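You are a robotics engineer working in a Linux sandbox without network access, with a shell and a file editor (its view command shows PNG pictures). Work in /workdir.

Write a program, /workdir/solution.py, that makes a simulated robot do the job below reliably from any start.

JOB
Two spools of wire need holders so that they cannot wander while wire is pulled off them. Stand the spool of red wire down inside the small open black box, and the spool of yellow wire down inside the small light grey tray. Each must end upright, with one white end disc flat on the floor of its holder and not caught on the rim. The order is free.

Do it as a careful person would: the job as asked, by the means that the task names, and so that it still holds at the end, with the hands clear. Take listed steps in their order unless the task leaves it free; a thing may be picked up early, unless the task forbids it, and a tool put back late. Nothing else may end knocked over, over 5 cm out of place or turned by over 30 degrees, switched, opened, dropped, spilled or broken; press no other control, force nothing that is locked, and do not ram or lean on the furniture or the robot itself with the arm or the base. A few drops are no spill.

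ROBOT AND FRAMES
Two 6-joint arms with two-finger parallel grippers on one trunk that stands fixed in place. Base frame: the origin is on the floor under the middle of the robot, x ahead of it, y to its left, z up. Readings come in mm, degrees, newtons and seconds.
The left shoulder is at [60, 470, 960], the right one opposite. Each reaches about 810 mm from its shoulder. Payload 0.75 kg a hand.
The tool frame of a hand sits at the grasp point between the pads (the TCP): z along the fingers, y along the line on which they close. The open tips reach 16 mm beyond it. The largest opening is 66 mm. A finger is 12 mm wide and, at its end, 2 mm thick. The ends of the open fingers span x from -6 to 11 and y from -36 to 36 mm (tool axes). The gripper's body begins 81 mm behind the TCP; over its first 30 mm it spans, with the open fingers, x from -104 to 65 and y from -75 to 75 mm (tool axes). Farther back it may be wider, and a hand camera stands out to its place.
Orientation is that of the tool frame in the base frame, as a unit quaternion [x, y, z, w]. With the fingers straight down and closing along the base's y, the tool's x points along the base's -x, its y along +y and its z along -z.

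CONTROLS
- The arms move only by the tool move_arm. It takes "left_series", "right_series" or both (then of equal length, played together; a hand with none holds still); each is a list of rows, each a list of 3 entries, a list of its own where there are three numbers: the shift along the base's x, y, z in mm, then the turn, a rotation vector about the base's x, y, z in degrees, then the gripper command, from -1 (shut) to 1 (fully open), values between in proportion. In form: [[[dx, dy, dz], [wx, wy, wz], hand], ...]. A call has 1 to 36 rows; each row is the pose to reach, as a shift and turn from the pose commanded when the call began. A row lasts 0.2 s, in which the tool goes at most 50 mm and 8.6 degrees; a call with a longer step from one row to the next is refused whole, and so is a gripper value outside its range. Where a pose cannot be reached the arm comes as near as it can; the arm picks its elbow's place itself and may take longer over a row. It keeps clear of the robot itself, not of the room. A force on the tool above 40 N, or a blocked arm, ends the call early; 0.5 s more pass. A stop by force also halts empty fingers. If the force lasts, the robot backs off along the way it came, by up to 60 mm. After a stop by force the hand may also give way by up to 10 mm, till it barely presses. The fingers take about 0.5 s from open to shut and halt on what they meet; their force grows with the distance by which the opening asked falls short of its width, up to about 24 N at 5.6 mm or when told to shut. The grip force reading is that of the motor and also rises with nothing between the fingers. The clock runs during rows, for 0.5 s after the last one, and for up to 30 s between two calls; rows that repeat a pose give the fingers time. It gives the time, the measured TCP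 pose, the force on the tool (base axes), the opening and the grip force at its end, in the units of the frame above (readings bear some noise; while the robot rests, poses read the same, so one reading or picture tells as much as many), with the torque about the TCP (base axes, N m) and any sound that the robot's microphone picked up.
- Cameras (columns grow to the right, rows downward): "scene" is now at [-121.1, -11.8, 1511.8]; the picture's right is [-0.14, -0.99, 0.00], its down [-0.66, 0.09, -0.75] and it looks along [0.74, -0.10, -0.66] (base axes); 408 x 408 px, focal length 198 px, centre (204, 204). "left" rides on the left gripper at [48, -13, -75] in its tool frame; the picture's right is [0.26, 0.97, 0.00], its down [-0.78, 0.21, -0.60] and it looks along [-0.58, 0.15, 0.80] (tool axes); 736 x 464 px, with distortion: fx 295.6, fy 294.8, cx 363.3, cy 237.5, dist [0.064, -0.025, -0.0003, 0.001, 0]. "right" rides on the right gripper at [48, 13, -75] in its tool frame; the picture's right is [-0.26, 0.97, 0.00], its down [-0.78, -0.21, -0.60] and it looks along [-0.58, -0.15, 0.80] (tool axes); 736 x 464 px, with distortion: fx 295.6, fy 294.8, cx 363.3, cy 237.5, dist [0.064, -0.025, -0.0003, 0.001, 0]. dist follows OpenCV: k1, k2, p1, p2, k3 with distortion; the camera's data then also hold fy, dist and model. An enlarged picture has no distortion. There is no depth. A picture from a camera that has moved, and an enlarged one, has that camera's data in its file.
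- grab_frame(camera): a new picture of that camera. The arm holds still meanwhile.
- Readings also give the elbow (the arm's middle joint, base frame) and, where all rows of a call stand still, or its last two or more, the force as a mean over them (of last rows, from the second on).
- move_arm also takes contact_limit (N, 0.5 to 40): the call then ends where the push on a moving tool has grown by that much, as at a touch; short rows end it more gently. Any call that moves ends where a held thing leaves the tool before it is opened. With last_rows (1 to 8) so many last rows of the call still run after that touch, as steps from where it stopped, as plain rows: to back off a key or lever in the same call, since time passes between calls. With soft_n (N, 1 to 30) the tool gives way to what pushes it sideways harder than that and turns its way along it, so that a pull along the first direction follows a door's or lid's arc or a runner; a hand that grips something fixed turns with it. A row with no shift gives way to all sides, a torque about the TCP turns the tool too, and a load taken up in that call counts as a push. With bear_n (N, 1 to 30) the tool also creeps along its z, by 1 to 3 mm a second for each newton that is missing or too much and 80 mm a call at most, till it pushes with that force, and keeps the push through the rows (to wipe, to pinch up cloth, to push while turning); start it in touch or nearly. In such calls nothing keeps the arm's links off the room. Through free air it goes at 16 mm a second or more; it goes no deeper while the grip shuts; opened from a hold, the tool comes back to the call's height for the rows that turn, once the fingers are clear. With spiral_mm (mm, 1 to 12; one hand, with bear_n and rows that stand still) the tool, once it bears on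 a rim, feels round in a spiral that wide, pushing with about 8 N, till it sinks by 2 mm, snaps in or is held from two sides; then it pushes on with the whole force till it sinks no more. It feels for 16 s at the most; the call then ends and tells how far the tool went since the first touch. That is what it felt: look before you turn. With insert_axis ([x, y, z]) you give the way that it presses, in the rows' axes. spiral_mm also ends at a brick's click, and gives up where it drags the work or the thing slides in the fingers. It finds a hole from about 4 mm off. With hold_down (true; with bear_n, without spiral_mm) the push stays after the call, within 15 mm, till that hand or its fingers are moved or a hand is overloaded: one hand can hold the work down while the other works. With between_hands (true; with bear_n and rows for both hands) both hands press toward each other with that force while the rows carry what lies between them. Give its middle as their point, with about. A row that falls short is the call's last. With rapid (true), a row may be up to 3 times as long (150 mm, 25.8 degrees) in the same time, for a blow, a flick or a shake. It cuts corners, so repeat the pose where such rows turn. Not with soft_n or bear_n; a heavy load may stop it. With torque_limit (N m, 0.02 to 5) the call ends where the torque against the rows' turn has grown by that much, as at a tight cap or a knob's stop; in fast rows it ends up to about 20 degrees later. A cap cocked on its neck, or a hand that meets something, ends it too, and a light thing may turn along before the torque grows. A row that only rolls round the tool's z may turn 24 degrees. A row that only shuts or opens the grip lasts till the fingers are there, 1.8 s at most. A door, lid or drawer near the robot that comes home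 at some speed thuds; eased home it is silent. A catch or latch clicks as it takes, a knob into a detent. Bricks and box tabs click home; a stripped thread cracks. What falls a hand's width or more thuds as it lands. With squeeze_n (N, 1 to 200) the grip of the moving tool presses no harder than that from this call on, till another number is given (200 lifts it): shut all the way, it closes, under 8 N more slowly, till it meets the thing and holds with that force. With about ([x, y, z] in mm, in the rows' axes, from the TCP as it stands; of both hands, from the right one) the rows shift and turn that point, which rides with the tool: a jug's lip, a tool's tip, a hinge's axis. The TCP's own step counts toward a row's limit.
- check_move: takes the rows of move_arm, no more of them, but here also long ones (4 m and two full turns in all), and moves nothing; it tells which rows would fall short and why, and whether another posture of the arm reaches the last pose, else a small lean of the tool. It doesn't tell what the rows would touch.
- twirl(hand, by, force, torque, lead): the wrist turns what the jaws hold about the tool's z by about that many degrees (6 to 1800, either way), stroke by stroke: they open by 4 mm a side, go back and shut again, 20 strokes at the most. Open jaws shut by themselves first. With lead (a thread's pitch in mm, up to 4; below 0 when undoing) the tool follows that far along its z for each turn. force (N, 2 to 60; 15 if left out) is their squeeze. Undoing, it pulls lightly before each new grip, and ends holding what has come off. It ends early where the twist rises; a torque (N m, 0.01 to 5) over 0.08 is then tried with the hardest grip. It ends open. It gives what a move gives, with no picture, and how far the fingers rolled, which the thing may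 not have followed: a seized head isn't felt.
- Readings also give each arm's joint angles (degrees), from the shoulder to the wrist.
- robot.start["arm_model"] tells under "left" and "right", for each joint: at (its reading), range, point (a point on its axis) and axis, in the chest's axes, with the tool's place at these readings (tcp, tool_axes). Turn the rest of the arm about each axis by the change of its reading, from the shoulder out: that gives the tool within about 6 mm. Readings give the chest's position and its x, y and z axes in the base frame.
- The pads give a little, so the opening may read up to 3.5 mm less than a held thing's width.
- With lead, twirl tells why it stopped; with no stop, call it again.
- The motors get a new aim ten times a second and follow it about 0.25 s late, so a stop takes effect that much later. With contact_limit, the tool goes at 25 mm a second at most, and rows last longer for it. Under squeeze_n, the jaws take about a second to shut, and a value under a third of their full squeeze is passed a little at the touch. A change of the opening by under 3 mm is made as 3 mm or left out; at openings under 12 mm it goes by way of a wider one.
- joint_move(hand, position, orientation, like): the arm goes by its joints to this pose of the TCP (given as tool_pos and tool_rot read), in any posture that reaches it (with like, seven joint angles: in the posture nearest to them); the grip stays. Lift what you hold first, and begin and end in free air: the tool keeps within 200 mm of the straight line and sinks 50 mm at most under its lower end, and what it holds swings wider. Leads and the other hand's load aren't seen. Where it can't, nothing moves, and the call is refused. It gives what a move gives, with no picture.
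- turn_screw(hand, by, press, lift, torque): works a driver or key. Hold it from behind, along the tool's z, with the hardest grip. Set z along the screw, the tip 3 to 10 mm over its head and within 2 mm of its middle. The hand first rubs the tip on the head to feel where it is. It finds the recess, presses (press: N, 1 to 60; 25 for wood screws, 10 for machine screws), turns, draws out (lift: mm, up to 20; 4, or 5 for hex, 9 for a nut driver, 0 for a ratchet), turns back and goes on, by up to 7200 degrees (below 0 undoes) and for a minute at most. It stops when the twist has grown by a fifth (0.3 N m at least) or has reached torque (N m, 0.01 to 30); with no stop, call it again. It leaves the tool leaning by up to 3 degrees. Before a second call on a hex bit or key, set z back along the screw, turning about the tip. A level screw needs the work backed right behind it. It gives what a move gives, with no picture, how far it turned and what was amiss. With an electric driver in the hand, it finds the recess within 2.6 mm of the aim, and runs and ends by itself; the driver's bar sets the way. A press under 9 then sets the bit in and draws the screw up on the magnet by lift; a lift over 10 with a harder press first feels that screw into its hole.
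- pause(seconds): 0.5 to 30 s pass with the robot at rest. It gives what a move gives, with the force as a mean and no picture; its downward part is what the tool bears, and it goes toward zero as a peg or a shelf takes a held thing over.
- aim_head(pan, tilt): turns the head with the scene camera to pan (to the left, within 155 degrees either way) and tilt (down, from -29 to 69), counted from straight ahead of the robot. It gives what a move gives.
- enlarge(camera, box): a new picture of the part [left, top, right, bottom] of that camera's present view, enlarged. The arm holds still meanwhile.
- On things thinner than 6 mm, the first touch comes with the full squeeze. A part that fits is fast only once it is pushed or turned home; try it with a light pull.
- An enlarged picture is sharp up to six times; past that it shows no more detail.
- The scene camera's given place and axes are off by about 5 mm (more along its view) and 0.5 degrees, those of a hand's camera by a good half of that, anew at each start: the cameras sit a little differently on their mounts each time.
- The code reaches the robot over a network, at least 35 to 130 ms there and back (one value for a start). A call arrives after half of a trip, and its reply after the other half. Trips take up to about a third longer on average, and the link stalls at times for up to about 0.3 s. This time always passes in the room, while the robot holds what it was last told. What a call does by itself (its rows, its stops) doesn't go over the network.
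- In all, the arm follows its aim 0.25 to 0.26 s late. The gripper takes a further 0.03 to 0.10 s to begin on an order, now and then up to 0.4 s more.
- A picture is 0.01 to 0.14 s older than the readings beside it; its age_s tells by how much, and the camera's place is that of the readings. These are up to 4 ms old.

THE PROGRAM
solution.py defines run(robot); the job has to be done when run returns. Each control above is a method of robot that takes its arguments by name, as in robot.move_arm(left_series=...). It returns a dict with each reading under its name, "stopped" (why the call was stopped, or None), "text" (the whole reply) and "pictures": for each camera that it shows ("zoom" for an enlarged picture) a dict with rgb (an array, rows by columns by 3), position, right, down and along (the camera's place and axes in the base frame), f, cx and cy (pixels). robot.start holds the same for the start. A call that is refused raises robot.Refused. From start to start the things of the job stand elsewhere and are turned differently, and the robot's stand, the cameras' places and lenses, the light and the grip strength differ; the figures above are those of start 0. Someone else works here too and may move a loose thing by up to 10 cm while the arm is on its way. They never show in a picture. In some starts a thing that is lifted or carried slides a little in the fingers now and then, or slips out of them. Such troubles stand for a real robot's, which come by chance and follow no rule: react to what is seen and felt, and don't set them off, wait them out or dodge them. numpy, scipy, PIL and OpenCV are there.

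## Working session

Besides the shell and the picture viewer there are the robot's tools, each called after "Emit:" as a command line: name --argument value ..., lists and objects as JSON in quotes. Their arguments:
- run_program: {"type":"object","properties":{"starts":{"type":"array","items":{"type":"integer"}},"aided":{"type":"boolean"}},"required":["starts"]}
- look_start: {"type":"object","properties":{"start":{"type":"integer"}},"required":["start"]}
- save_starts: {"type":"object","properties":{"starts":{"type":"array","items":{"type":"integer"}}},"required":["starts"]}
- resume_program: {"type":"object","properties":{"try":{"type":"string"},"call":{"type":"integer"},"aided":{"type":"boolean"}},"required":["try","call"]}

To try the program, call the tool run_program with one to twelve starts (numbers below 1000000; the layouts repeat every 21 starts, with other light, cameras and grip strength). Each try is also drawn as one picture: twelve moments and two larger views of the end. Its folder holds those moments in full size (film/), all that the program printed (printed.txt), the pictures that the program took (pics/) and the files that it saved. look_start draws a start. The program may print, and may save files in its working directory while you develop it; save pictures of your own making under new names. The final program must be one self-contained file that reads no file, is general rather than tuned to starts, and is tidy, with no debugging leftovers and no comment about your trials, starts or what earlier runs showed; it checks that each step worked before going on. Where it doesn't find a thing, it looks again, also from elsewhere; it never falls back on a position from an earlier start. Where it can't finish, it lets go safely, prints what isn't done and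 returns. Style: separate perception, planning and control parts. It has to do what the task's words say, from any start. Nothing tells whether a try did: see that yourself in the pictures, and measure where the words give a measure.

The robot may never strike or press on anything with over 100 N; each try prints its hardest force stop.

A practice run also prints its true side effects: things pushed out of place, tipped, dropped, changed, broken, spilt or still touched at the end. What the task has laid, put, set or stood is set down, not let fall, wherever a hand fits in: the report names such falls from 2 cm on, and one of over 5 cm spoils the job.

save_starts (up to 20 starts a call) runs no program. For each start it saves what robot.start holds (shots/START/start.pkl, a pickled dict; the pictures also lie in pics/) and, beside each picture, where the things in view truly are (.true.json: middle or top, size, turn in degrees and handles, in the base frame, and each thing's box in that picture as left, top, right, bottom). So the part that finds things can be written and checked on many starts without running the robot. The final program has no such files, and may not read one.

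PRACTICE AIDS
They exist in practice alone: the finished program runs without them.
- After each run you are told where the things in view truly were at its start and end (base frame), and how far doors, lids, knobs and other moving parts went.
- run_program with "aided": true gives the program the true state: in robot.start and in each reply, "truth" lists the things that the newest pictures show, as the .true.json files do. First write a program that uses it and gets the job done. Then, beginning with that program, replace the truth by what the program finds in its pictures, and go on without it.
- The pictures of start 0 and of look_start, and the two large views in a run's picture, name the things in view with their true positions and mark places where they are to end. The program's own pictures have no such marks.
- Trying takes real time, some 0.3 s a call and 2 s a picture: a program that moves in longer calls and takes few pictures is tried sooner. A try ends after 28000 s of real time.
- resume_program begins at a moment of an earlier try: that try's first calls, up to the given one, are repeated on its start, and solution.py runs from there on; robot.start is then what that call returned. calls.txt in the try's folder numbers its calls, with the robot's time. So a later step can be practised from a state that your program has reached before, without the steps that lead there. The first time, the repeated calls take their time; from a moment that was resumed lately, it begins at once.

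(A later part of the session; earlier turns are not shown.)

```bash
cd /workdir/dev; cat part0.py part1.py
```

```text
"""Stand the red wire spool in the black box and the yellow one in the grey tray.

The head camera finds the things; the hand camera then measures the spool and its
holder against models of their shapes and steers the hand in small steps.
Lengths are in mm and angles in degrees, in the robot's base frame unless noted.
"""
from dataclasses import dataclass

import cv2
import numpy as np
from scipy.spatial.transform import Rotation

UP = np.array([0.0, 0.0, 1.0])
BENCH_Z = 760.0
WORK_AREA = ((150.0, 720.0), (-420.0, 420.0))


# =============================================================================
# Geometry
# =============================================================================

def turn(vector):
    """Rotation matrix of a rotation vector."""
    return Rotation.from_rotvec(vector, degrees=True).as_matrix()


def turn_vector(matrix):
    """Rotation vector of a rotation matrix."""
    return Rotation.from_matrix(matrix).as_rotvec(degrees=True)


def turn_onto(a, b):
    """Smallest rotation that takes the unit vector a onto the unit vector b."""
    axis = np.cross(a, b)
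    sine = np.linalg.norm(axis)
    return turn(axis / max(sine, 1e-12) * np.degrees(np.arctan2(sine, a @ b)))


def heading(vector):
    return float(np.degrees(np.arctan2(vector[1], vector[0])))


def wrap(angle, period=360.0):
    return (angle + period / 2) % period - period / 2


def ring(count, radius=1.0, z=0.0):
    """Points on a level circle about the origin."""
    angles = np.linspace(0, 2 * np.pi, count, endpoint=False)
    return np.stack([radius * np.cos(angles), radius * np.sin(angles), np.full(count, z)], axis=1)


def grid(*axes):
    return np.stack(np.meshgrid(*axes, indexing="ij"), axis=-1).reshape(-1, len(axes))


def ramp(value, zero, one):
    return np.clip((value - zero) / (one - zero), 0.0, 1.0)


@dataclass
class Pose:
    rot: np.ndarray
    pos: np.ndarray

    @staticmethod
    def level(pos, yaw=0.0):
        return Pose(turn(UP * yaw), np.array(pos, float))

    def __matmul__(self, other):
        return Pose(self.rot @ other.rot, self.apply(other.pos))

    def apply(self, points):
        return np.asarray(points) @ self.rot.T + self.pos

    def local(self, points):
        return (np.asarray(points) - self.pos) @ self.rot

    def inverse(self):
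        return Pose(self.rot.T, -self.pos @ self.rot)

    def shifted(self, shift):
        return Pose(self.rot, self.pos + shift)

    def stepped(self, step):
        """This pose after a shift (step[:3]) and a turn about its own origin (step[3:])."""
        return Pose(turn(step[3:]) @ self.rot, self.pos + step[:3])

    def step_to(self, other):
        return np.r_[other.pos - self.pos, turn_vector(other.rot @ self.rot.T)]

    @property
    def axis(self):
        return self.rot[:, 2]

    @property
    def yaw(self):
        return heading(self.rot[:, 0])

    @property
    def tilt(self):
        return float(np.degrees(np.arccos(np.clip(self.axis[2], -1, 1))))
from part0 import *
#---

# =============================================================================
# Perception
# =============================================================================

RED = np.array([1.0, 0.0, 0.0])
BLUE = np.array([0.0, 0.0, 1.0])
GREY = np.ones(3) / 3
WARMTH = RED - BLUE


class View:
    """A picture freed of distortion, with its camera and soft maps of what the pixels show."""

    def __init__(self, picture):
        rgb = np.asarray(picture["rgb"], np.float32)
        self.f = picture["f"]
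        self.centre = np.array([picture["cx"], picture["cy"]]) - 0.5
        self.clear = np.ones(rgb.shape[:2], np.float32)
        if "dist" in picture:
            ideal = np.array([[self.f, 0, self.centre[0]], [0, self.f, self.centre[1]], [0, 0, 1]])
            lens = ideal.copy()
            lens[1, 1] = picture.get("fy", self.f)
            dist = np.asarray(picture["dist"], float)
            rgb = cv2.undistort(rgb, lens, dist, None, ideal)
            self.clear = np.float32(cv2.undistort(self.clear, lens, dist, None, ideal) > 0.99)
        axes = np.array([picture["right"], picture["down"], picture["along"]]).T
        self.camera = Pose(Rotation.from_matrix(axes).as_matrix(), np.array(picture["position"], float))
        self.rgb = cv2.GaussianBlur(rgb, (0, 0), 0.6)
        self._classify()

    def _classify(self):
        """Colour classes, all measured against the wooden bench top in the same picture."""
        r, g, b = np.moveaxis(self.rgb, -1, 0)
        warmth = (r - b) / (r + b + 40)
        hue = (g - b) / np.maximum(r - b, 1)
        wooden = (warmth > 0.08) & (hue > 0.25) & (hue < 0.7) & (r > 70)
        if wooden.sum() < 200:
            wooden = self.clear > 0
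        wood_warmth = max(float(np.median(warmth[wooden])), 0.08)
        self.level = float(np.median(r[wooden]))
        self.warm = ramp(warmth, 0.3 * wood_warmth, 0.65 * wood_warmth)
        self.dark = ramp(r, 0.62 * self.level, 0.45 * self.level)
        self.pale = (1 - self.warm) * (1 - self.dark)
        self.blue = b / self.level
        self.wire = {
            "red": ramp(warmth, 0.12, 0.22) * ramp(hue, 0.25, 0.12),
            "yellow": ramp(warmth, 0.12, 0.22) * ramp(hue, 0.62, 0.75) * ramp(hue, 1.4, 1.2),
        }

    def project(self, points):
        local = self.camera.local(points)
        return self.f * local[..., :2] / np.maximum(local[..., 2:], 1.0) + self.centre

    def ground(self, pixels, z):
        """Points at height z that the pixels look at."""
        rays = np.c_[(np.atleast_2d(pixels) - self.centre) / self.f, np.ones(len(pixels))] @ self.camera.rot.T
        return self.camera.pos + rays * ((z - self.camera.pos[2]) / np.minimum(rays[:, 2:], -1e-3))

    def scale(self, point):
        """Pixels per mm at a point."""
        return self.f / max(self.camera.local(point)[2], 1.0)

    @staticmethod
    def sample(image, pixels):
        """Values at a two-dimensional array of pixel places; zero outside the picture."""
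        return cv2.remap(np.float32(image), np.float32(pixels), None, cv2.INTER_LINEAR)

    def mean(self, image, points, unseen=0.5):
        """Mean of an image over each row of points, leaving out hidden ones."""
        pixels = self.project(points)
        seen = self.sample(self.clear, pixels)
        slack = 0.03 * points.shape[1]
        return ((self.sample(image, pixels) * seen).sum(1) + slack * unseen) / (seen.sum(1) + slack)

    def hide(self, points):
        """Mark the convex hull of the points as something that blocks the view."""
        hull = cv2.convexHull(np.int32(np.round(self.project(points))))
        cv2.fillConvexPoly(self.clear, hull, 0.0)


@dataclass
class Edges:
    """Points on a model's visible edges. `rise` weighs R, G and B into a value that grows outward."""
    points: np.ndarray
    along: np.ndarray
    outward: np.ndarray
    rise: np.ndarray
    weight: np.ndarray

    @staticmethod
    def make(points, along, outward, rise, weight=1.0, keep=slice(None)):
        vectors = (np.broadcast_to(part, points.shape)[keep] for part in (points, along, outward, rise))
        return Edges(*vectors, np.full(len(points), weight)[keep])

    @staticmethod
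    def join(groups):
        return Edges(*(np.concatenate(parts) for parts in zip(*(vars(group).values() for group in groups))))


class Spool:
    """Two white discs with wire between them. The origin is the middle of the upper face."""
    RADIUS, HEIGHT, DISC, HOLE, CORE = 27.9, 38.0, 2.0, 8.7, 23.0
    height = HEIGHT

    def _in_sight(self, points, eye):
        """Which points below the upper disc are hidden neither by it nor by the wire."""
        heights = np.linspace(-self.HEIGHT + self.DISC, 0.0, 10)[:, None]
        share = np.clip((heights - points[:, 2]) / np.maximum(eye[2] - points[:, 2], 1e-6), 0, 1)
        radii = np.linalg.norm(points[:, :2] + share[..., None] * (eye - points)[:, :2], axis=-1)
        return (radii[-1] > self.RADIUS + 1.2) & (radii.min(0) > self.CORE - 0.05)

    def edges(self, eye, lower=True):
        out = ring(72)
        along = np.cross(UP, out)
        side = np.where(out @ eye > self.RADIUS, self.DISC, 0.0)[:, None] * UP
        groups = [Edges.make(out * self.RADIUS - side, along, out, -BLUE),
                  Edges.make(out * self.HOLE, along, out, BLUE, keep=slice(None, None, 2))]
        if lower:
            drop = (self.HEIGHT - self.DISC) * UP
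            rim, foot = out * self.RADIUS - side - drop, out * self.CORE - drop
            groups += [Edges.make(rim, along, out, -BLUE, keep=self._in_sight(rim, eye)),
                       Edges.make(foot, along, out, BLUE, 0.5, self._in_sight(foot, eye))]
        return Edges.join(groups)

    def wire_points(self, eye):
        points = np.concatenate([ring(24, self.CORE, z) for z in np.linspace(-32.0, -6.0, 7)])
        return points[self._in_sight(points, eye)]

    def likeness(self, view, pose, shifts):
        """How much the picture looks like a spool at each shift of the pose, from 0 to 1."""
        def mean(image, points):
            return view.mean(image, pose.apply(points) + shifts[:, None])
        eye = pose.local(view.camera.pos)
        disc = np.concatenate([ring(12, 13.0), ring(20, 19.0), ring(28, 24.5)])
        around = ring(36, self.RADIUS + 4.0)
        around = around[around @ eye < 0.3 * (self.RADIUS + 4.0) * np.linalg.norm(eye[:2])]
        white = np.maximum(mean(view.blue, disc), 0.05)
        hole = ramp(mean(view.blue, ring(8, 4.0)) / white, 0.95, 0.6)
        border = ramp(mean(view.blue, around) / white, 1.0, 0.5)
        return mean(view.pale, disc) ** 2 * (0.2 + 0.45 * hole + 0.35 * border)

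    def wire_shares(self, view, pose):
        """For each wire colour, the share of the wire in sight that has it."""
        points = pose.apply(self.wire_points(pose.local(view.camera.pos)))
        return {colour: float(view.mean(image, points[None], 0.0)[0]) if len(points) >= 6 else 0.0
                for colour, image in view.wire.items()}

    @classmethod
    def hulls(cls, margin):
        disc = ring(32, cls.RADIUS + margin)
        return [np.concatenate([disc + margin * UP / 2, disc - (cls.DISC + margin / 2) * UP]),
                np.concatenate([disc - (cls.HEIGHT - cls.DISC) * UP, disc - cls.HEIGHT * UP]),
                np.concatenate([ring(32, cls.CORE + margin, z) for z in (0.0, -cls.HEIGHT)])]


class Holder:
    """An open oblong box. The origin is the middle of the rim, x its long direction."""
    WALL = FLOOR = 2.0
    NORMALS = np.array([[1.0, 0, 0], [0, 1.0, 0], [-1.0, 0, 0], [0, -1.0, 0]])

    def __init__(self, name, length, width, height, black, lean_limit):
        self.name, self.height, self.black, self.lean_limit = name, height, black, lean_limit
        self.half = np.array([length / 2, width / 2, 0.0])
        self.play = self.half[:2] - self.WALL - Spool.RADIUS
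        self.depth = height - self.FLOOR

    def _line(self, normal, inset, z, spacing=2.5):
        along = np.cross(UP, normal)
        reach = np.abs(along) @ self.half - max(inset, 0.0) - 2.0
        places = np.linspace(-reach, reach, int(2 * reach / spacing) + 1)[:, None]
        return normal * (np.abs(normal) @ self.half - inset) + places * along + z * UP

    def rim(self):
        return np.concatenate([self._line(normal, self.WALL, 0.0) for normal in self.NORMALS])

    def seats(self, pose, spool, slack):
        """Whether a spool stands upright on the floor of this holder, allowing for errors of `slack` mm."""
        inside = pose.inverse() @ spool
        sunk = abs(inside.pos[2] - Spool.HEIGHT + self.depth) < slack
        return bool(sunk and inside.tilt < 1.5 * slack and np.all(np.abs(inside.pos[:2]) < self.play + slack))

    def _faces(self, normal, eye):
        return normal @ eye > np.abs(normal) @ self.half

    def edges(self, eye, lower=True):
        outline = RED - 0.7 * BLUE if self.black else WARMTH
        groups = []
        for normal in self.NORMALS:
            along = np.cross(UP, normal)
            beyond = normal @ eye - np.abs(normal) @ self.half
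            facing = self._faces(normal, eye)
            groups.append(Edges.make(self._line(normal, 0.0, -self.height * facing), along, normal, outline))
            if beyond > 0.12 * eye[2]:
                groups.append(Edges.make(self._line(normal, 0.0, 0.0), along, normal, -GREY, 0.5))
            if beyond < -0.12 * eye[2]:
                groups.append(Edges.make(self._line(normal, self.WALL, 0.0), along, normal, GREY, 0.5))
            if facing != self._faces(along, eye):
                corner = (normal + along) * self.half - np.arange(2.0, self.height - 1, 3.0)[:, None] * UP
                groups.append(Edges.make(corner, UP, normal + along, outline))
        return Edges.join(groups)

    def likeness(self, view, pose, shifts):
        """How much the picture looks like this holder at each shift of the pose, from 0 to 1."""
        def mean(image, points):
            return view.mean(image, pose.apply(points) + shifts[:, None])
        eye = pose.local(view.camera.pos)
        own = view.dark if self.black else view.pale
        other = 1 - view.dark if self.black else view.warm
        sides = []
        for normal in self.NORMALS:
            z = -self.height * self._faces(normal, eye)
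            inside = np.concatenate([self._line(normal, inset, z, 9.0) for inset in (2.5, 6.0, 16.0)])
            outside = np.concatenate([self._line(normal, inset, z, 9.0) for inset in (-2.5, -6.0)])
            sides.append(mean(own, inside) * mean(other, outside))
        return np.mean(sides, axis=0)


class Fingers:
    """The two wedge-shaped fingers as their own camera sees them, in the tool frame."""
    TIP_Z = 16.0
    OUTLINE = (((8.5, -0.1, 16.0), (0.4, -0.1, 16.0), 10, (0.0, -1.0, 0.0)),
               ((-2.2, 0.2, 13.0), (-10.0, 2.3, -9.0), 14, (0.0, -1.0, 0.0)),
               ((10.3, 0.0, 13.0), (12.5, 16.9, -9.0), 14, (0.0, 1.0, 1.0)))

    def __init__(self, gap):
        self.pad = np.array([0.0, gap / 2, 0.0])

    def edges(self, eye, lower=True):
        groups = []
        for mirror in ([1, 1, 1], [1, -1, 1]):
            for start, end, count, outward in self.OUTLINE:
                points = (np.linspace(start, end, count) + self.pad) * mirror
                along = (points[1] - points[0]) / np.linalg.norm(points[1] - points[0])
                groups.append(Edges.make(points, along, np.multiply(outward, mirror), RED))
        return Edges.join(groups)

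    def hulls(self):
        tip = grid([-2.5, 11.5], [-1.2, 3.5], [self.TIP_Z + 1]) + self.pad
        root = grid([-23.0, 21.0], [2.5, 27.0], [-35.0]) + self.pad
        knuckle = grid([-34.0, 29.0], [3.0, 27.0], [-60.0]) + self.pad
        return [np.concatenate(pair) * mirror for pair in ((tip, root), (root, knuckle))
                for mirror in ([1, 1, 1], [1, -1, 1])]


SPOOL = Spool()
JOBS = {"red": Holder("black box", 90.0, 65.0, 30.0, black=True, lean_limit=20.0),
        "yellow": Holder("grey tray", 90.0, 70.0, 20.0, black=False, lean_limit=30.0)}


@dataclass
class Fit:
    """A model's pose in a picture, the share of its visible edges that were found, and how sure it is."""
    pose: Pose
    support: float
    count: int
    spread: np.ndarray

    def good(self, support=0.6, count=25):
        return self.support >= support and self.count >= count


def match_edges(view, edges, pose, reach):
    """Look across each model edge for the picture's edge, up to `reach` pixels away."""
    pixels = view.project(pose.apply(edges.points))
    along = view.project(pose.apply(edges.points + 0.1 * edges.along)) - pixels
    along /= np.maximum(np.linalg.norm(along, axis=1, keepdims=True), 1e-9)
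    normals = along[:, ::-1] * [1, -1]
    outward = view.project(pose.apply(edges.points + 0.1 * edges.outward)) - pixels
    normals *= np.where((normals * outward).sum(1) < 0, -1.0, 1.0)[:, None]

    offsets = np.arange(-reach - 1.5, reach + 1.51, 0.5)
    places = pixels[:, None] + offsets[:, None] * normals[:, None]
    colours = sum(view.sample(view.rgb, places + side * along[:, None]) for side in (-1.5, 0, 1.5)) / 3
    profile = np.einsum("nkc,nc->nk", colours, edges.rise) / view.level
    clear = view.sample(view.clear, places) > 0.99
    slope = profile[:, 4:] - profile[:, :-4]
    usable = clear[:, 4:] & clear[:, :-4]
    before, here, after = slope[:, :-2], slope[:, 1:-1], slope[:, 2:]
    peaks = (here >= before) & (here > after) & usable[:, :-2] & usable[:, 2:]
    merit = np.where(peaks, here, 0) * np.exp(-0.5 * (offsets[3:-3] / reach) ** 2)
    pick = np.arange(len(pixels)), merit.argmax(1)
    bend = np.minimum(before[pick] - 2 * here[pick] + after[pick], -1e-9)
    offset = offsets[3:-3][pick[1]] + 0.25 * np.clip((before[pick] - after[pick]) / bend, -1, 1)
    strength = ramp(here[pick] * peaks[pick], 0.015, 0.08)
    visible = usable[:, usable.shape[1] // 2]
    return pixels + offset[:, None] * normals, normals, strength * visible, visible


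def fit_model(view, model, pose, freedom, reach, lower=True, prior=None):
    """Move a model till its edges lie on the picture's.

    `freedom` tells how far the shift and the turn may be expected to differ from `prior`,
    `reach` how many mm from the model's edges the search begins.
    """
    prior = prior or pose
    stiffness = 1 / np.asarray(freedom, float) ** 2
    first = float(np.clip(reach * view.scale(pose.pos), 2.5, 16.0))
    for pixels in np.geomspace(first, 2.0, 6):
        edges = model.edges(pose.local(view.camera.pos), lower)
        found, normals, strength, visible = match_edges(view, edges, pose, np.ceil(pixels))

        def misses(trial):
            return ((view.project(trial.apply(edges.points)) - found) * normals).sum(1)

        for limit in np.array([1.5, 1.0, 0.7]) * pixels:
            miss = misses(pose)
            slopes = np.stack([(misses(pose.stepped(step)) - miss) / 0.01 for step in 0.01 * np.eye(6)], axis=1)
            weight = edges.weight * strength * np.maximum(1 - (miss / limit) ** 2, 0) ** 2
            normal_matrix = slopes.T @ (weight[:, None] * slopes) + np.diag(stiffness)
            pull = slopes.T @ (weight * miss) + stiffness * prior.step_to(pose)
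            pose = pose.stepped(-np.linalg.solve(normal_matrix, pull))
    main = visible & (edges.weight == 1.0)
    hits = main & (strength > 0.3) & (np.abs(misses(pose)) < 1.2)
    spread = np.sqrt(np.diag(np.linalg.inv(normal_matrix)))
    return Fit(pose, hits.sum() / max(main.sum(), 1), int(hits.sum()), spread)


def search(view, model, poses, shifts):
    """The best of all shifts of all poses, with its likeness."""
    scores = np.array([model.likeness(view, pose, shifts) for pose in poses])
    which, where = np.unravel_index(scores.argmax(), scores.shape)
    return poses[which].shifted(shifts[where]), float(scores.max())


def spots(view, image, z, count):
    """Places in the work area, at height z, where a hand-sized patch stands out in an image."""
    xs, ys = (np.arange(low, high, 4.0) for low, high in WORK_AREA)
    points = grid(xs, ys, [z]).reshape(len(xs), len(ys), 3)
    values = view.sample(image * view.clear, view.project(points))
    values = cv2.GaussianBlur(values, (0, 0), 4) - cv2.GaussianBlur(values, (0, 0), 12)
    places = []
    while len(places) < count and values.max() > 0.05:
        places.append(points[np.unravel_index(values.argmax(), values.shape)])
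        values[np.linalg.norm(points - places[-1], axis=-1) < 45] = 0
    return places


def square(half, step, heights=(0.0,)):
    """Shifts that cover a square."""
    steps = np.arange(-half, half + step / 2, step)
    return grid(steps, steps, heights)


def hide_spool(view, pose, margin=1.5):
    for hull in Spool.hulls(margin):
        view.hide(pose.apply(hull))


def find_spools(view, freedom):
    """All spools that stand on the bench or in a holder."""
    found = []
    for spot in spots(view, view.pale * np.minimum(view.blue, 1.0), BENCH_Z + Spool.HEIGHT, 14):
        pose, likeness = search(view, SPOOL, [Pose.level(spot)], square(21, 3))
        if likeness > 0.55:
            fit = fit_model(view, SPOOL, pose, freedom, 4, lower=False)
            if fit.good(0.7) and all(np.linalg.norm(fit.pose.pos - other.pos) > 40 for other in found):
                found.append(fit.pose)
    return found


def find_holder(view, holder, spools, freedom):
    """The holder's pose, or None. The spools must have been hidden in the view."""
    seeds = spots(view, view.dark if holder.black else view.pale, BENCH_Z + holder.height / 2, 8)
    candidates = []
    for x, y, _ in seeds + [spool.pos for spool in spools]:
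        poses = [Pose.level([x, y, BENCH_Z + holder.height], yaw) for yaw in range(0, 180, 12)]
        candidates.append(search(view, holder, poses, square(20, 4)))
    best, best_merit = None, 0.0
    for pose, _ in sorted(candidates, key=lambda candidate: -candidate[1])[:3]:
        fit = fit_model(view, holder, pose, freedom, 5)
        likeness = holder.likeness(view, fit.pose, np.zeros((1, 3)))[0]
        if fit.good(0.65) and likeness > 0.45 and likeness * fit.support > best_merit:
            best, best_merit = fit.pose, likeness * fit.support
    return best
```

```bash
cd /workdir/dev; cat part2.py part3.py
```

```text
from part1 import *
#---

# =============================================================================
# Planning
# =============================================================================

FINGERS_DOWN = np.diag([-1.0, 1.0, -1.0])
GRIP_POINT = np.array([3.0, 0.0, 2.0])
HOVER = 55.0
EASY_REACH = 580.0
FULL_REACH = 601.0


class Arm:
    """Kinematics of one arm, from the robot's own description of it."""
    JOINTS = [0, 1, 3, 4, 5, 6]

    def __init__(self, start, side):
        model = start["arm_model"][side]
        chest = Pose(np.array(start["chest axes"]).T, np.array(start["chest position"]))
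        self.side = side
        self.zero = np.array(model["at"])[self.JOINTS]
        self.points = chest.apply(model["point"])[self.JOINTS]
        axes = np.array(model["axis"])[self.JOINTS] @ chest.rot.T
        self.axes = axes / np.linalg.norm(axes, axis=1, keepdims=True)
        tool_axes = Rotation.from_matrix(chest.rot @ np.array(model["tool_axes"]).T).as_matrix()
        self.tool = Pose(tool_axes, chest.apply(model["tcp"]))
        self.shoulder = self.points[1]
        self.wrist = self.tool.local(self.points[4])

    def forward(self, joints, point=np.zeros(3)):
        """The tool's pose, and how a point of the tool shifts and turns with each joint."""
        link, pivots, axes = Pose.level(np.zeros(3)), [], []
        for pivot, axis, rot in zip(self.points, self.axes, turn(self.axes * (joints - self.zero)[:, None])):
            pivots.append(link.apply(pivot))
            axes.append(link.rot @ axis)
            link = link @ Pose(rot, pivot - rot @ pivot)
        tool = link @ self.tool
        return tool, np.vstack([np.radians(np.cross(axes, tool.apply(point) - pivots)).T, np.transpose(axes)])

    def inverse(self, tool, joints):
        """The joint angles for a pose that are nearest to the given ones."""
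        for _ in range(80):
            reached, jacobian = self.forward(joints)
            error = reached.step_to(tool)
            if np.abs(error).max() < 0.01:
                break
            step = np.linalg.solve(jacobian.T @ jacobian + 0.01 * np.eye(6), jacobian.T @ error)
            joints = joints + step * min(1.0, 10 / np.abs(step).max())
        return joints

    def stretch(self, tool):
        return float(np.linalg.norm(tool.apply(self.wrist) - self.shoulder))

    def bearing(self, point):
        return heading(point - self.shoulder)

    def within_reach(self, tool, point):
        """The pose, leaned outward about a point of the tool as far as it takes to reach it."""
        place = tool.apply(point)
        sideways = turn(UP * self.bearing(place))[:, 1]
        for _ in range(60):
            if self.stretch(tool) <= FULL_REACH:
                break
            rot = turn(-0.5 * sideways) @ tool.rot
            tool = Pose(rot, place - rot @ point)
        return tool


def tool_turn(yaw, lean):
    """Fingers that close across the direction `yaw` and point down, `lean` degrees toward it."""
    return turn(UP * yaw) @ turn([0.0, -lean, 0.0]) @ FINGERS_DOWN


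def tool_at(place, rot, point=GRIP_POINT):
    """The pose with this turn that has a point of the tool at that place."""
    return Pose(rot, place - rot @ point)


@dataclass
class Scene:
    """What stands on the bench: spools by colour, holders by their spool's colour, and other spools."""
    spools: dict
    holders: dict
    others: list

    def obstacles(self, without=None):
        """Points on the outlines of the tops of all things."""
        points = [pose.apply(ring(16, Spool.RADIUS))
                  for pose in [*self.spools.values(), *self.others] if pose is not without]
        points += [pose.apply(JOBS[colour].rim()) for colour, pose in self.holders.items()]
        return np.concatenate(points + [np.zeros((1, 3))])

    def seated(self, colour):
        return (colour in self.spools and colour in self.holders
                and JOBS[colour].seats(self.holders[colour], self.spools[colour], slack=4.0))


@dataclass
class Plan:
    """How one arm takes a spool to `goal`: a holder, or a free place on the bench if `holder` is None."""
    side: str
    lean: float
    pick_yaw: float
    place_yaw: float
    goal: Pose
    holder: Holder
    cost: float


def finger_room(tool, obstacles):
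    """Smallest distance from the open fingers to any of the points."""
    x, y, z = tool.local(obstacles).T
    up = np.maximum(Fingers.TIP_Z - z, 0.0)
    gaps = [np.maximum(x - 10 - 0.2 * up, -1 - 0.4 * up - x),
            np.maximum(np.abs(y) - 35 - 0.5 * up, 33 - np.abs(y)), z - Fingers.TIP_Z]
    return float(np.linalg.norm(np.maximum(gaps, 0.0), axis=0).min())


def best_yaw(arm, place, lean, obstacles, wanted_room, rise):
    """The cost and yaw of the best way to have the hand round a spool whose top is at `place`."""
    options = [(np.inf, 0.0)]
    for offset in np.arange(-80.0, 81.0, 5.0):
        yaw = arm.bearing(place) + offset
        tool = tool_at(place, tool_turn(yaw, lean))
        stretch = arm.stretch(tool.shifted(rise * UP))
        if stretch <= EASY_REACH + 10:
            crowding = max(wanted_room - finger_room(tool, obstacles), 0.0)
            options.append((0.06 * abs(offset) + 3.0 * crowding + max(stretch - EASY_REACH, 0.0), yaw))
    return min(options)


def plan_move(arm, scene, spool, goal, holder):
    """The best plan for this arm, or None if it cannot reach."""
    obstacles = scene.obstacles(without=spool)
    top = goal.pos + UP * (Spool.HEIGHT - holder.depth if holder else 0.0)
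    plans = []
    for lean in np.arange(0.0, holder.lean_limit + 1 if holder else 41.0, 5.0):
        pick_cost, pick_yaw = best_yaw(arm, spool.pos, lean, obstacles, 12.0, HOVER)
        place_cost, place_yaw = best_yaw(arm, top, lean, obstacles, 6.0 if holder else 12.0, HOVER)
        plans.append(Plan(arm.side, lean, pick_yaw, place_yaw, goal, holder, 0.6 * lean + pick_cost + place_cost))
    best = min(plans, key=lambda plan: plan.cost)
    return best if np.isfinite(best.cost) else None


def plan_job(arms, scene, colour):
    plans = [plan_move(arm, scene, scene.spools[colour], scene.holders[colour], JOBS[colour]) for arm in arms]
    return min(filter(None, plans), key=lambda plan: plan.cost, default=None)
from part2 import *
#---

# =============================================================================
# Control
# =============================================================================

OPEN, SHUT = 1.0, -1.0


class Setback(Exception):
    """A step did not work; the job is taken up again from a new look at the bench."""


class Friction:
    """Learns how far each joint's command must lead it: a sag, plus a band in the way it moves."""
    BAND = np.array([0.17, 0.9, 0.4, 0.12, 0.3, 0.22])
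    NOISE = np.array([0.05, 0.08, 0.17, 0.1, 0.2, 0.12])

    def __init__(self):
        self.state = np.stack([np.zeros(6), self.BAND], axis=1)
        self.cover = np.array([np.diag([band ** 2, (0.25 * band) ** 2]) for band in self.BAND])

    def lead(self, ways):
        return self.state[:, 0] + ways * self.state[:, 1]

    def learn(self, lead, ways, distance):
        """Kalman update; the longer the move, the more the sag and the band may have changed."""
        drift = (0.03 + min(distance / 400, 0.3)) * self.BAND
        self.cover += drift[:, None, None] ** 2 * np.diag([1.0, 0.25])
        effect = np.stack([np.ones(6), ways], axis=1)
        link = np.einsum("jab,jb->ja", self.cover, effect)
        gain = link / ((link * effect).sum(1) + self.NOISE ** 2)[:, None] * np.abs(ways)[:, None]
        self.state += gain * (lead - self.lead(ways))[:, None]
        self.state[:, 1] = np.clip(self.state[:, 1], 0.4 * self.BAND, 1.8 * self.BAND)
        self.cover -= gain[:, :, None] * link[:, None, :]


class Hand:
    """One arm with its gripper and camera. Its poses are readings, set right by what the camera saw."""
    MAX_ROWS = 36

    def __init__(self, robot, side):
        self.robot, self.side = robot, side
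        self.arm = Arm(robot.start, side)
        self.friction = Friction()
        self.skew, self.offset = np.eye(3), np.zeros(3)
        self.grip = OPEN
        self._read(robot.start)
        self.command, self.ways = self.joints, np.zeros(6)
        self.mount = self.reading.inverse() @ View(robot.start["pictures"][side]).camera
        self.calibration = 0.0

    def _read(self, reply):
        rot = Rotation.from_quat(reply[f"{self.side}_tool_rot"]).as_matrix()
        self.reading = Pose(rot, np.array(reply[f"{self.side}_tool_pos"], float))
        self.gap = reply[f"{self.side}_finger_gap"]
        coarse = np.array(reply[f"{self.side}_joint angles"])[Arm.JOINTS]
        tool, jacobian = self.arm.forward(coarse)
        self.joints = coarse + np.linalg.solve(jacobian.T @ jacobian + np.eye(6),
                                               jacobian.T @ tool.step_to(self.reading))

    @property
    def pose(self):
        return Pose(self.skew @ self.reading.rot, self.reading.pos + self.offset)

    def _as_read(self, pose, point):
        return self.arm.within_reach(Pose(self.skew.T @ pose.rot, pose.pos - self.offset), point)

    def _send(self, commands):
        """Play joint commands as rows. Returns whether they ran to their end."""
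        while commands:
            origin = last = self.arm.forward(self.command)[0]
            rows = []
            while commands and len(rows) < self.MAX_ROWS:
                tool = self.arm.forward(commands[0])[0]
                step = last.step_to(tool)
                if np.linalg.norm(step[:3]) > 47 or np.linalg.norm(step[3:]) > 8.2:
                    commands.insert(0, (self.command + commands[0]) / 2)
                    continue
                self.command, last = commands.pop(0), tool
                row = origin.step_to(tool)
                rows.append([row[:3].tolist(), row[3:].tolist(), self.grip])
            reply = self.robot.move_arm(**{f"{self.side}_series": rows})
            self._read(reply)
            if reply["stopped"] or np.abs(self.command - self.joints - self.friction.lead(0)).max() > 5:
                self.command, self.ways = self.joints + self.friction.lead(0), np.zeros(6)
                return False
        return True

    def _follow(self, path, free):
        """Lead the joints along a path, each command running ahead by what friction takes."""
        start, commands = self.reading, []
        for before, after in zip([self.joints] + path, path):
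            self.ways = np.where(np.abs(after - before) > 0.004, np.sign(after - before), self.ways)
            commands.append(after + self.friction.lead(self.ways))
        arrived = self._send(commands + commands[-1:])
        if arrived and free:
            self.friction.learn(self.command - self.joints, self.ways, np.linalg.norm(self.reading.pos - start.pos))
        return arrived

    def travel(self, pose, point=GRIP_POINT, pace=25.0, free=True):
        """Take a point of the tool along a straight line, easing in and out."""
        goal = self._as_read(pose, point)
        start, end = self.joints, self.arm.inverse(goal, self.joints)
        begin, finish = self.reading.apply(point), goal.apply(point)
        count = 2 + int(1.5 * max(np.linalg.norm(finish - begin) / pace, np.abs(end - start).max() / 5))
        path = []
        for share in np.arange(1, count + 1) / count:
            share = share * share * (3 - 2 * share)
            guess = start + share * (end - start)
            tool = tool_at(begin + share * (finish - begin), self.arm.forward(guess)[0].rot, point)
            path.append(self.arm.inverse(self.arm.within_reach(tool, point), guess))
        return self._follow(path, free)

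    def nudge(self, pose, point=GRIP_POINT, free=True):
        """A short step that puts a point of the tool before its turn and spares the sticky shoulder."""
        goal = self._as_read(pose, point)
        jacobian = self.arm.forward(self.joints, point)[1]
        error = np.r_[goal.apply(point) - self.reading.apply(point), self.reading.step_to(goal)[3:]]
        weights = np.array([10.0, 10.0, 5.0, 1.0, 1.0, 0.5])
        damping = np.full(6, 0.15)
        for _ in range(3):
            step = np.linalg.solve(jacobian.T * weights @ jacobian + np.diag(damping), jacobian.T * weights @ error)
            damping[(step * self.ways < 0) & (np.abs(step) < 0.3 * Friction.BAND)] = 1e6
        count = 3 + int(np.linalg.norm(error[:3]) / 6)
        shares = np.r_[0.05, np.arange(1, count + 1) / count]
        return self._follow([self.joints + share * step for share in shares], free)

    def set_grip(self, grip):
        self.grip = grip
        self._send([self.command] * 3)

    def look(self):
        """A picture from the hand's camera, with the fingers blanked out."""
        view = View(self.robot.grab_frame(camera=self.side)["pictures"][self.side])
        view.camera = self.pose @ self.mount
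        if self.calibration < 0.95 and self.grip == OPEN:
            self._calibrate(view)
        for hull in Fingers(self.gap).hulls():
            view.hide(self.pose.apply(hull))
        return view

    def _calibrate(self, view):
        """Find where the camera really sits, from where it sees the fingers."""
        fit = fit_model(view, Fingers(self.gap), self.pose, [3, 3, 3, 0.1, 0.1, 0.1], 5)
        if fit.good(max(0.7, self.calibration)):
            self.mount = fit.pose.inverse() @ view.camera
            self.calibration = fit.support
            view.camera = self.pose @ self.mount

    def level_by(self, seen, height):
        """Set the hand's pose right by a thing known to stand level at that height. Returns the thing's pose."""
        fix = turn_onto(seen.axis, UP)
        place = self.pose.pos + fix @ (seen.pos - self.pose.pos)
        rise = (height - place[2]) * UP
        self.skew, self.offset = fix @ self.skew, self.offset + rise
        return Pose(fix @ seen.rot, place + rise)
```

```bash
cd /workdir/dev; cat part4.py devtrace.py viz.py mont.py
```

```text
from part3 import *
#---

# =============================================================================
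# The job
# =============================================================================

ON_BENCH = [20.0, 20.0, 0.01, 0.01, 0.01, 20.0]
LOOSELY = [20.0, 20.0, 20.0, 5.0, 5.0, 8.0]
CLOSELY = [2.0, 2.0, 2.0, 0.7, 0.7, 1.0]
FOOT = np.array([0.0, 0.0, -Spool.HEIGHT])


def note(*a): pass


def park(hand):
    outward = np.sign(hand.arm.shoulder[1])
    if hand.pose.pos[2] < BENCH_Z + 100:
        hand.travel(Pose(hand.pose.rot, np.r_[hand.pose.pos[:2], BENCH_Z + 120]))
    hand.travel(Pose(tool_turn(0.0, 0.0), np.array([250.0, 380.0 * outward, BENCH_Z + 250])), pace=40.0)


def head_view(robot, wide, centre, half):
    pixel, size = wide.project(centre), half * wide.scale(centre)
    box = np.clip(np.r_[pixel - size, pixel + size], 0, wide.rgb.shape[0])
    return View(robot.enlarge(camera="scene", box=box.tolist())["pictures"]["zoom"])


def read_scene(view):
    scene = Scene({}, {}, [])
    spools = find_spools(view, ON_BENCH)
    for pose in spools:
        shares = SPOOL.wire_shares(view, pose)
        colour = max(shares, key=shares.get)
        if shares[colour] > 0.3 and colour not in scene.spools:
            scene.spools[colour] = pose
        else:
            scene.others.append(pose)
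    for pose in spools:
        hide_spool(view, pose)
    for colour, holder in JOBS.items():
        pose = find_holder(view, holder, spools, ON_BENCH)
        if pose:
            scene.holders[colour] = pose
            for other in scene.others:
                if colour not in scene.spools and holder.seats(pose, other, slack=4.0):
                    scene.spools[colour] = other
    return scene


def locate(hand, view, model, pose, known):
    """Measure a thing that stands level near `pose`, and set the hand right by it."""
    fit = fit_model(view, model, pose, CLOSELY, 3) if known else None
    if not (fit and fit.good()):
        yaws = (0.0,) if model is SPOOL else (-8.0, -4.0, 0.0, 4.0, 8.0)
        guesses = [pose.stepped(np.r_[0, 0, 0, 0, 0, yaw]) for yaw in yaws]
        guess, likeness = search(view, model, guesses, square(33, 3, (-10.0, 0.0, 10.0)))
        fit = fit_model(view, model, guess, LOOSELY, 5)
        note('search', likeness)
        if likeness < 0.45:
            fit = None
    note('fit', view, model, fit, pose)
    if not (fit and fit.good() and fit.pose.tilt < 15):
        raise Setback("it is not where it was")
    return hand.level_by(fit.pose, pose.pos[2])


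def pick(hand, spool, plan):
    rot = tool_turn(plan.pick_yaw, plan.lean)
    hand.travel(tool_at(spool.pos + HOVER * UP, rot), pace=35.0)
    spool = locate(hand, hand.look(), SPOOL, spool, known=False)
    height = 24.0
    for _ in range(12):
        goal = tool_at(spool.pos + height * UP, rot)
        (hand.travel if np.linalg.norm(hand.pose.pos - goal.pos) > 15 else hand.nudge)(goal)
        spool = locate(hand, hand.look(), SPOOL, spool, known=True)
        miss = (hand.pose.apply(GRIP_POINT) - spool.pos) @ turn(UP * plan.pick_yaw)
        note('pick miss', height, miss)
        centred = abs(miss[0]) < 2.5 and abs(miss[1]) < 2.0
        if centred and abs(miss[2]) < 1.8:
            break
        if centred:
            height = 0.0
        elif np.abs(miss[:2]).max() > 6:
            height = 24.0
    else:
        raise Setback("the fingers did not come round the spool")
    held = hand.pose.inverse() @ spool
    hand.set_grip(SHUT)
    note('gap', hand.gap)
    return held


def check_grip(hand, view, held):
    """Where the spool now sits in the hand. Blanks it out in the view."""
    if hand.gap < 48:
        raise Setback("the spool is not in the fingers")
    fit = fit_model(view, SPOOL, hand.pose @ held, [3, 3, 3, 3, 3, 3], 5)
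    note('held', view, SPOOL, fit, hand.pose @ held)
    if not fit.good():
        raise Setback("the spool is not in the fingers")
    hide_spool(view, fit.pose)
    return hand.pose.inverse() @ fit.pose


def upright_at(place, held, rot):
    """The tool pose near this turn that has the held spool upright with its foot at that place."""
    return tool_at(place, turn_onto(rot @ held.axis, UP) @ rot, held.apply(FOOT))


def place(hand, held, plan):
    holder, pose = plan.holder, plan.goal
    rot = tool_turn(plan.place_yaw, plan.lean)
    level = BENCH_Z + 50.0
    foot = hand.pose.apply(held.apply(FOOT))
    hand.travel(hand.pose.shifted((level - foot[2]) * UP), pace=15.0)
    held = check_grip(hand, hand.look(), held)
    hand.travel(upright_at(np.r_[pose.pos[:2], level], held, rot), held.apply(FOOT), pace=20.0)
    for step in range(24):
        view = hand.look()
        held = check_grip(hand, view, held)
        pose = locate(hand, view, holder, pose, known=step > 0)
        spool = pose.inverse() @ hand.pose @ held
        foot = spool.apply(FOOT)
        lowest = foot[2] - Spool.RADIUS * np.sin(np.radians(spool.tilt))
        room = (holder.play - np.abs(foot[:2])).min()
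        note('place', foot, spool.tilt, room, hand.pose.inverse().apply(hand.pose.apply(held.pos)), hand.gap)
        if lowest < -holder.depth + 1.2:
            break
        if lowest > 9:
            height = 6.0
        elif lowest > -3:
            height = -7.0 if room > 1.3 and spool.tilt < 4 else 4.0
        else:
            height = -holder.depth - 1.0
        hand.nudge(upright_at(pose.pos + height * UP, held, rot), held.apply(FOOT), free=height > -10)
    else:
        raise Setback("the spool did not go down")
    spool = hand.pose @ held
    hand.set_grip(OPEN)
    hand.travel(hand.pose.shifted(45.0 * UP), pace=12.0)
    view = hand.look()
    fit = fit_model(view, SPOOL, spool, [5, 5, 5, 3, 3, 3], 5, lower=False)
    note('final', view, SPOOL, fit, spool)
    hide_spool(view, fit.pose)
    hfit = fit_model(view, holder, pose, CLOSELY, 3)
    note('final', view, holder, hfit, pose)
    rel = hfit.pose.inverse() @ fit.pose
    note('seated', rel.apply(FOOT), rel.tilt)


def run(robot):
    hands = {side: Hand(robot, side) for side in ("left", "right")}
    robot.aim_head(pan=0, tilt=52)
    wide = View(robot.grab_frame(camera="scene")["pictures"]["scene"])
    for hand in hands.values():
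        park(hand)
    for _ in range(7):
        view = head_view(robot, wide, np.array([450.0, 0.0, BENCH_Z]), 430.0)
        scene = read_scene(view)
        note('scene', {k: p.pos for k, p in scene.spools.items()}, {k: (p.pos, p.yaw) for k, p in scene.holders.items()})
        todo = [colour for colour in JOBS if not scene.seated(colour)]
        if not todo:
            print("done")
            return
        for colour in todo:
            plan = plan_job([hand.arm for hand in hands.values()], scene, colour) if colour in scene.spools and colour in scene.holders else None
            if plan:
                break
        else:
            print("no plan")
            return
        note('plan', colour, plan.side, plan.lean, plan.pick_yaw, plan.place_yaw, plan.cost)
        hand = hands[plan.side]
        try:
            place(hand, pick(hand, scene.spools[colour], plan), plan)
        except Setback as setback:
            print(colour, setback)
            hand.look()
            hand.set_grip(OPEN)
        park(hand)
"""dev wrapper: logs calls, fits and overlays"""
import sys,pickle,os,time,traceback
sys.path.insert(0,'/workdir/dev')
import numpy as np,cv2
np.set_printoptions(suppress=True,linewidth=250,precision=1)
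def attach(M,robot):
    from viz import draw
    os.makedirs('ov',exist_ok=True)
    f=open('log.txt','w');st={'n':0,'t':0,'views':{}};recs=[]
    def say(*a): print(f"[{st['n']} {st['t']}]",*a,file=f,flush=True)
    class R:
        Refused=robot.Refused;start=robot.start
        def __getattr__(s,name):
            def call(**kw):
                o=getattr(robot,name)(**kw);st['n']+=1;st['t']=o.get('t',st['t'])
                extra=[l for l in o['text'].split('\n') if not l.startswith(('left_','right_','chest','head','t:','left joints','right joints','taken')) and 'times; it has' not in l]
                if o.get('stopped') or extra: say('!!',name,o.get('stopped'),extra)
                recs.append((name,kw,{k:v for k,v in o.items() if k!='pictures'}))
                return o
            return call
    def note(*a):
        if len(a)==5 and isinstance(a[1],M.View):
            tag,view,model,fit,prior=a
            if fit is None: say(tag,'NONE');items=[(model,prior,(255,0,0))]
            else:
                say(tag,type(model).__name__,'sup %.2f n %d'%(fit.support,fit.count),'d',prior.step_to(fit.pose),'sd',fit.spread);items=[(model,fit.pose,(0,255,0) if fit.good() else (255,0,0))]
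            if st['views'].get('v') is not view: st['views']={'v':view,'items':[]}
            st['views']['items']+=items
            cv2.imwrite(f"ov/{st['n']:03d}.jpg",draw(view,st['views']['items'],k=1.5,crop=(130,0,600,330) if view.rgb.shape[1]>500 else None)[...,::-1])
        else: say(*[round(x,2) if isinstance(x,float) else x for x in a])
    M.note=note
    H=M.Hand;fo=H._follow
    def follow(self,path,free,*a,**k):
        j0=self.joints;r=fo(self,path,free,*a,**k)
        e=self.arm.forward(path[-1])[0].step_to(self.reading)
        say('  move',self.side,len(path),'to',self.reading.pos,'err',e,'dq',np.array2string(path[-1]-j0,precision=2),'qerr',np.array2string(self.joints-path[-1],precision=2),'band',np.array2string(self.friction.state[:,1],precision=2),'gap',self.gap,'' if r else 'STOP')
        return r
    H._follow=follow
    return R(),say,recs
def run_traced(M,robot):
    r,say,recs=attach(M,robot)
    try: M.run(r)
    except Exception:
        say(traceback.format_exc());raise
    finally: pickle.dump(recs,open('recs.pkl','wb'))
import sys,pickle
sys.path.insert(0,'/workdir/dev')
from part1 import *
from mont import mont
np.set_printoptions(suppress=True,linewidth=200,precision=1)
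MODELS={'red wire spool':SPOOL,'yellow wire spool':SPOOL,'antistatic box':JOBS['red'],'offcut tray':JOBS['yellow']}
def draw(view,items,k=2,crop=None,gamma=0.8):
    im=(255*(np.clip(view.rgb,0,255)/255)**gamma)
    im[view.clear<.5]=im[view.clear<.5]*0.7+[0,0,60]
    im=cv2.resize(im.astype(np.uint8),None,fx=k,fy=k,interpolation=cv2.INTER_CUBIC)
    for model,pose,col in items:
        e=model.edges(pose.local(view.camera.pos))
        for u in view.project(pose.apply(e.points)):
            if np.abs(u).max()<5000: cv2.circle(im,tuple(int(x) for x in np.round(((u+.5)*k-.5)*16)),14,col,-1,cv2.LINE_AA,4)
    if crop: im=im[int(crop[1]*k):int(crop[3]*k),int(crop[0]*k):int(crop[2]*k)]
    return np.ascontiguousarray(im)
def truepose(t,model): return Pose.level(np.array(t['centre'])+[0,0,model.height/2],t['yaw'])
def toolpose(o,side): return Pose(Rotation.from_quat(o[side+'_tool_rot']).as_matrix(),np.array(o[side+'_tool_pos']))

def hide_fingers(view,tool,gap):
    for h in Fingers(gap).hulls(): view.hide(tool.apply(h))
import cv2,numpy as np
def mont(ims,cols,out='/workdir/pics/m.png',w=None):
    if w: ims=[cv2.resize(i,(w,int(round(i.shape[0]*w/i.shape[1]))),interpolation=cv2.INTER_AREA if w<i.shape[1] else cv2.INTER_CUBIC) for i in ims]
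    H=max(i.shape[0] for i in ims);W=max(i.shape[1] for i in ims)
    rows=(len(ims)+cols-1)//cols
    m=np.zeros((rows*H,cols*W,3),np.uint8)
    for k,i in enumerate(ims): m[k//cols*H:k//cols*H+i.shape[0],k%cols*W:k%cols*W+i.shape[1]]=i
    cv2.imwrite(out,m[...,::-1])
```

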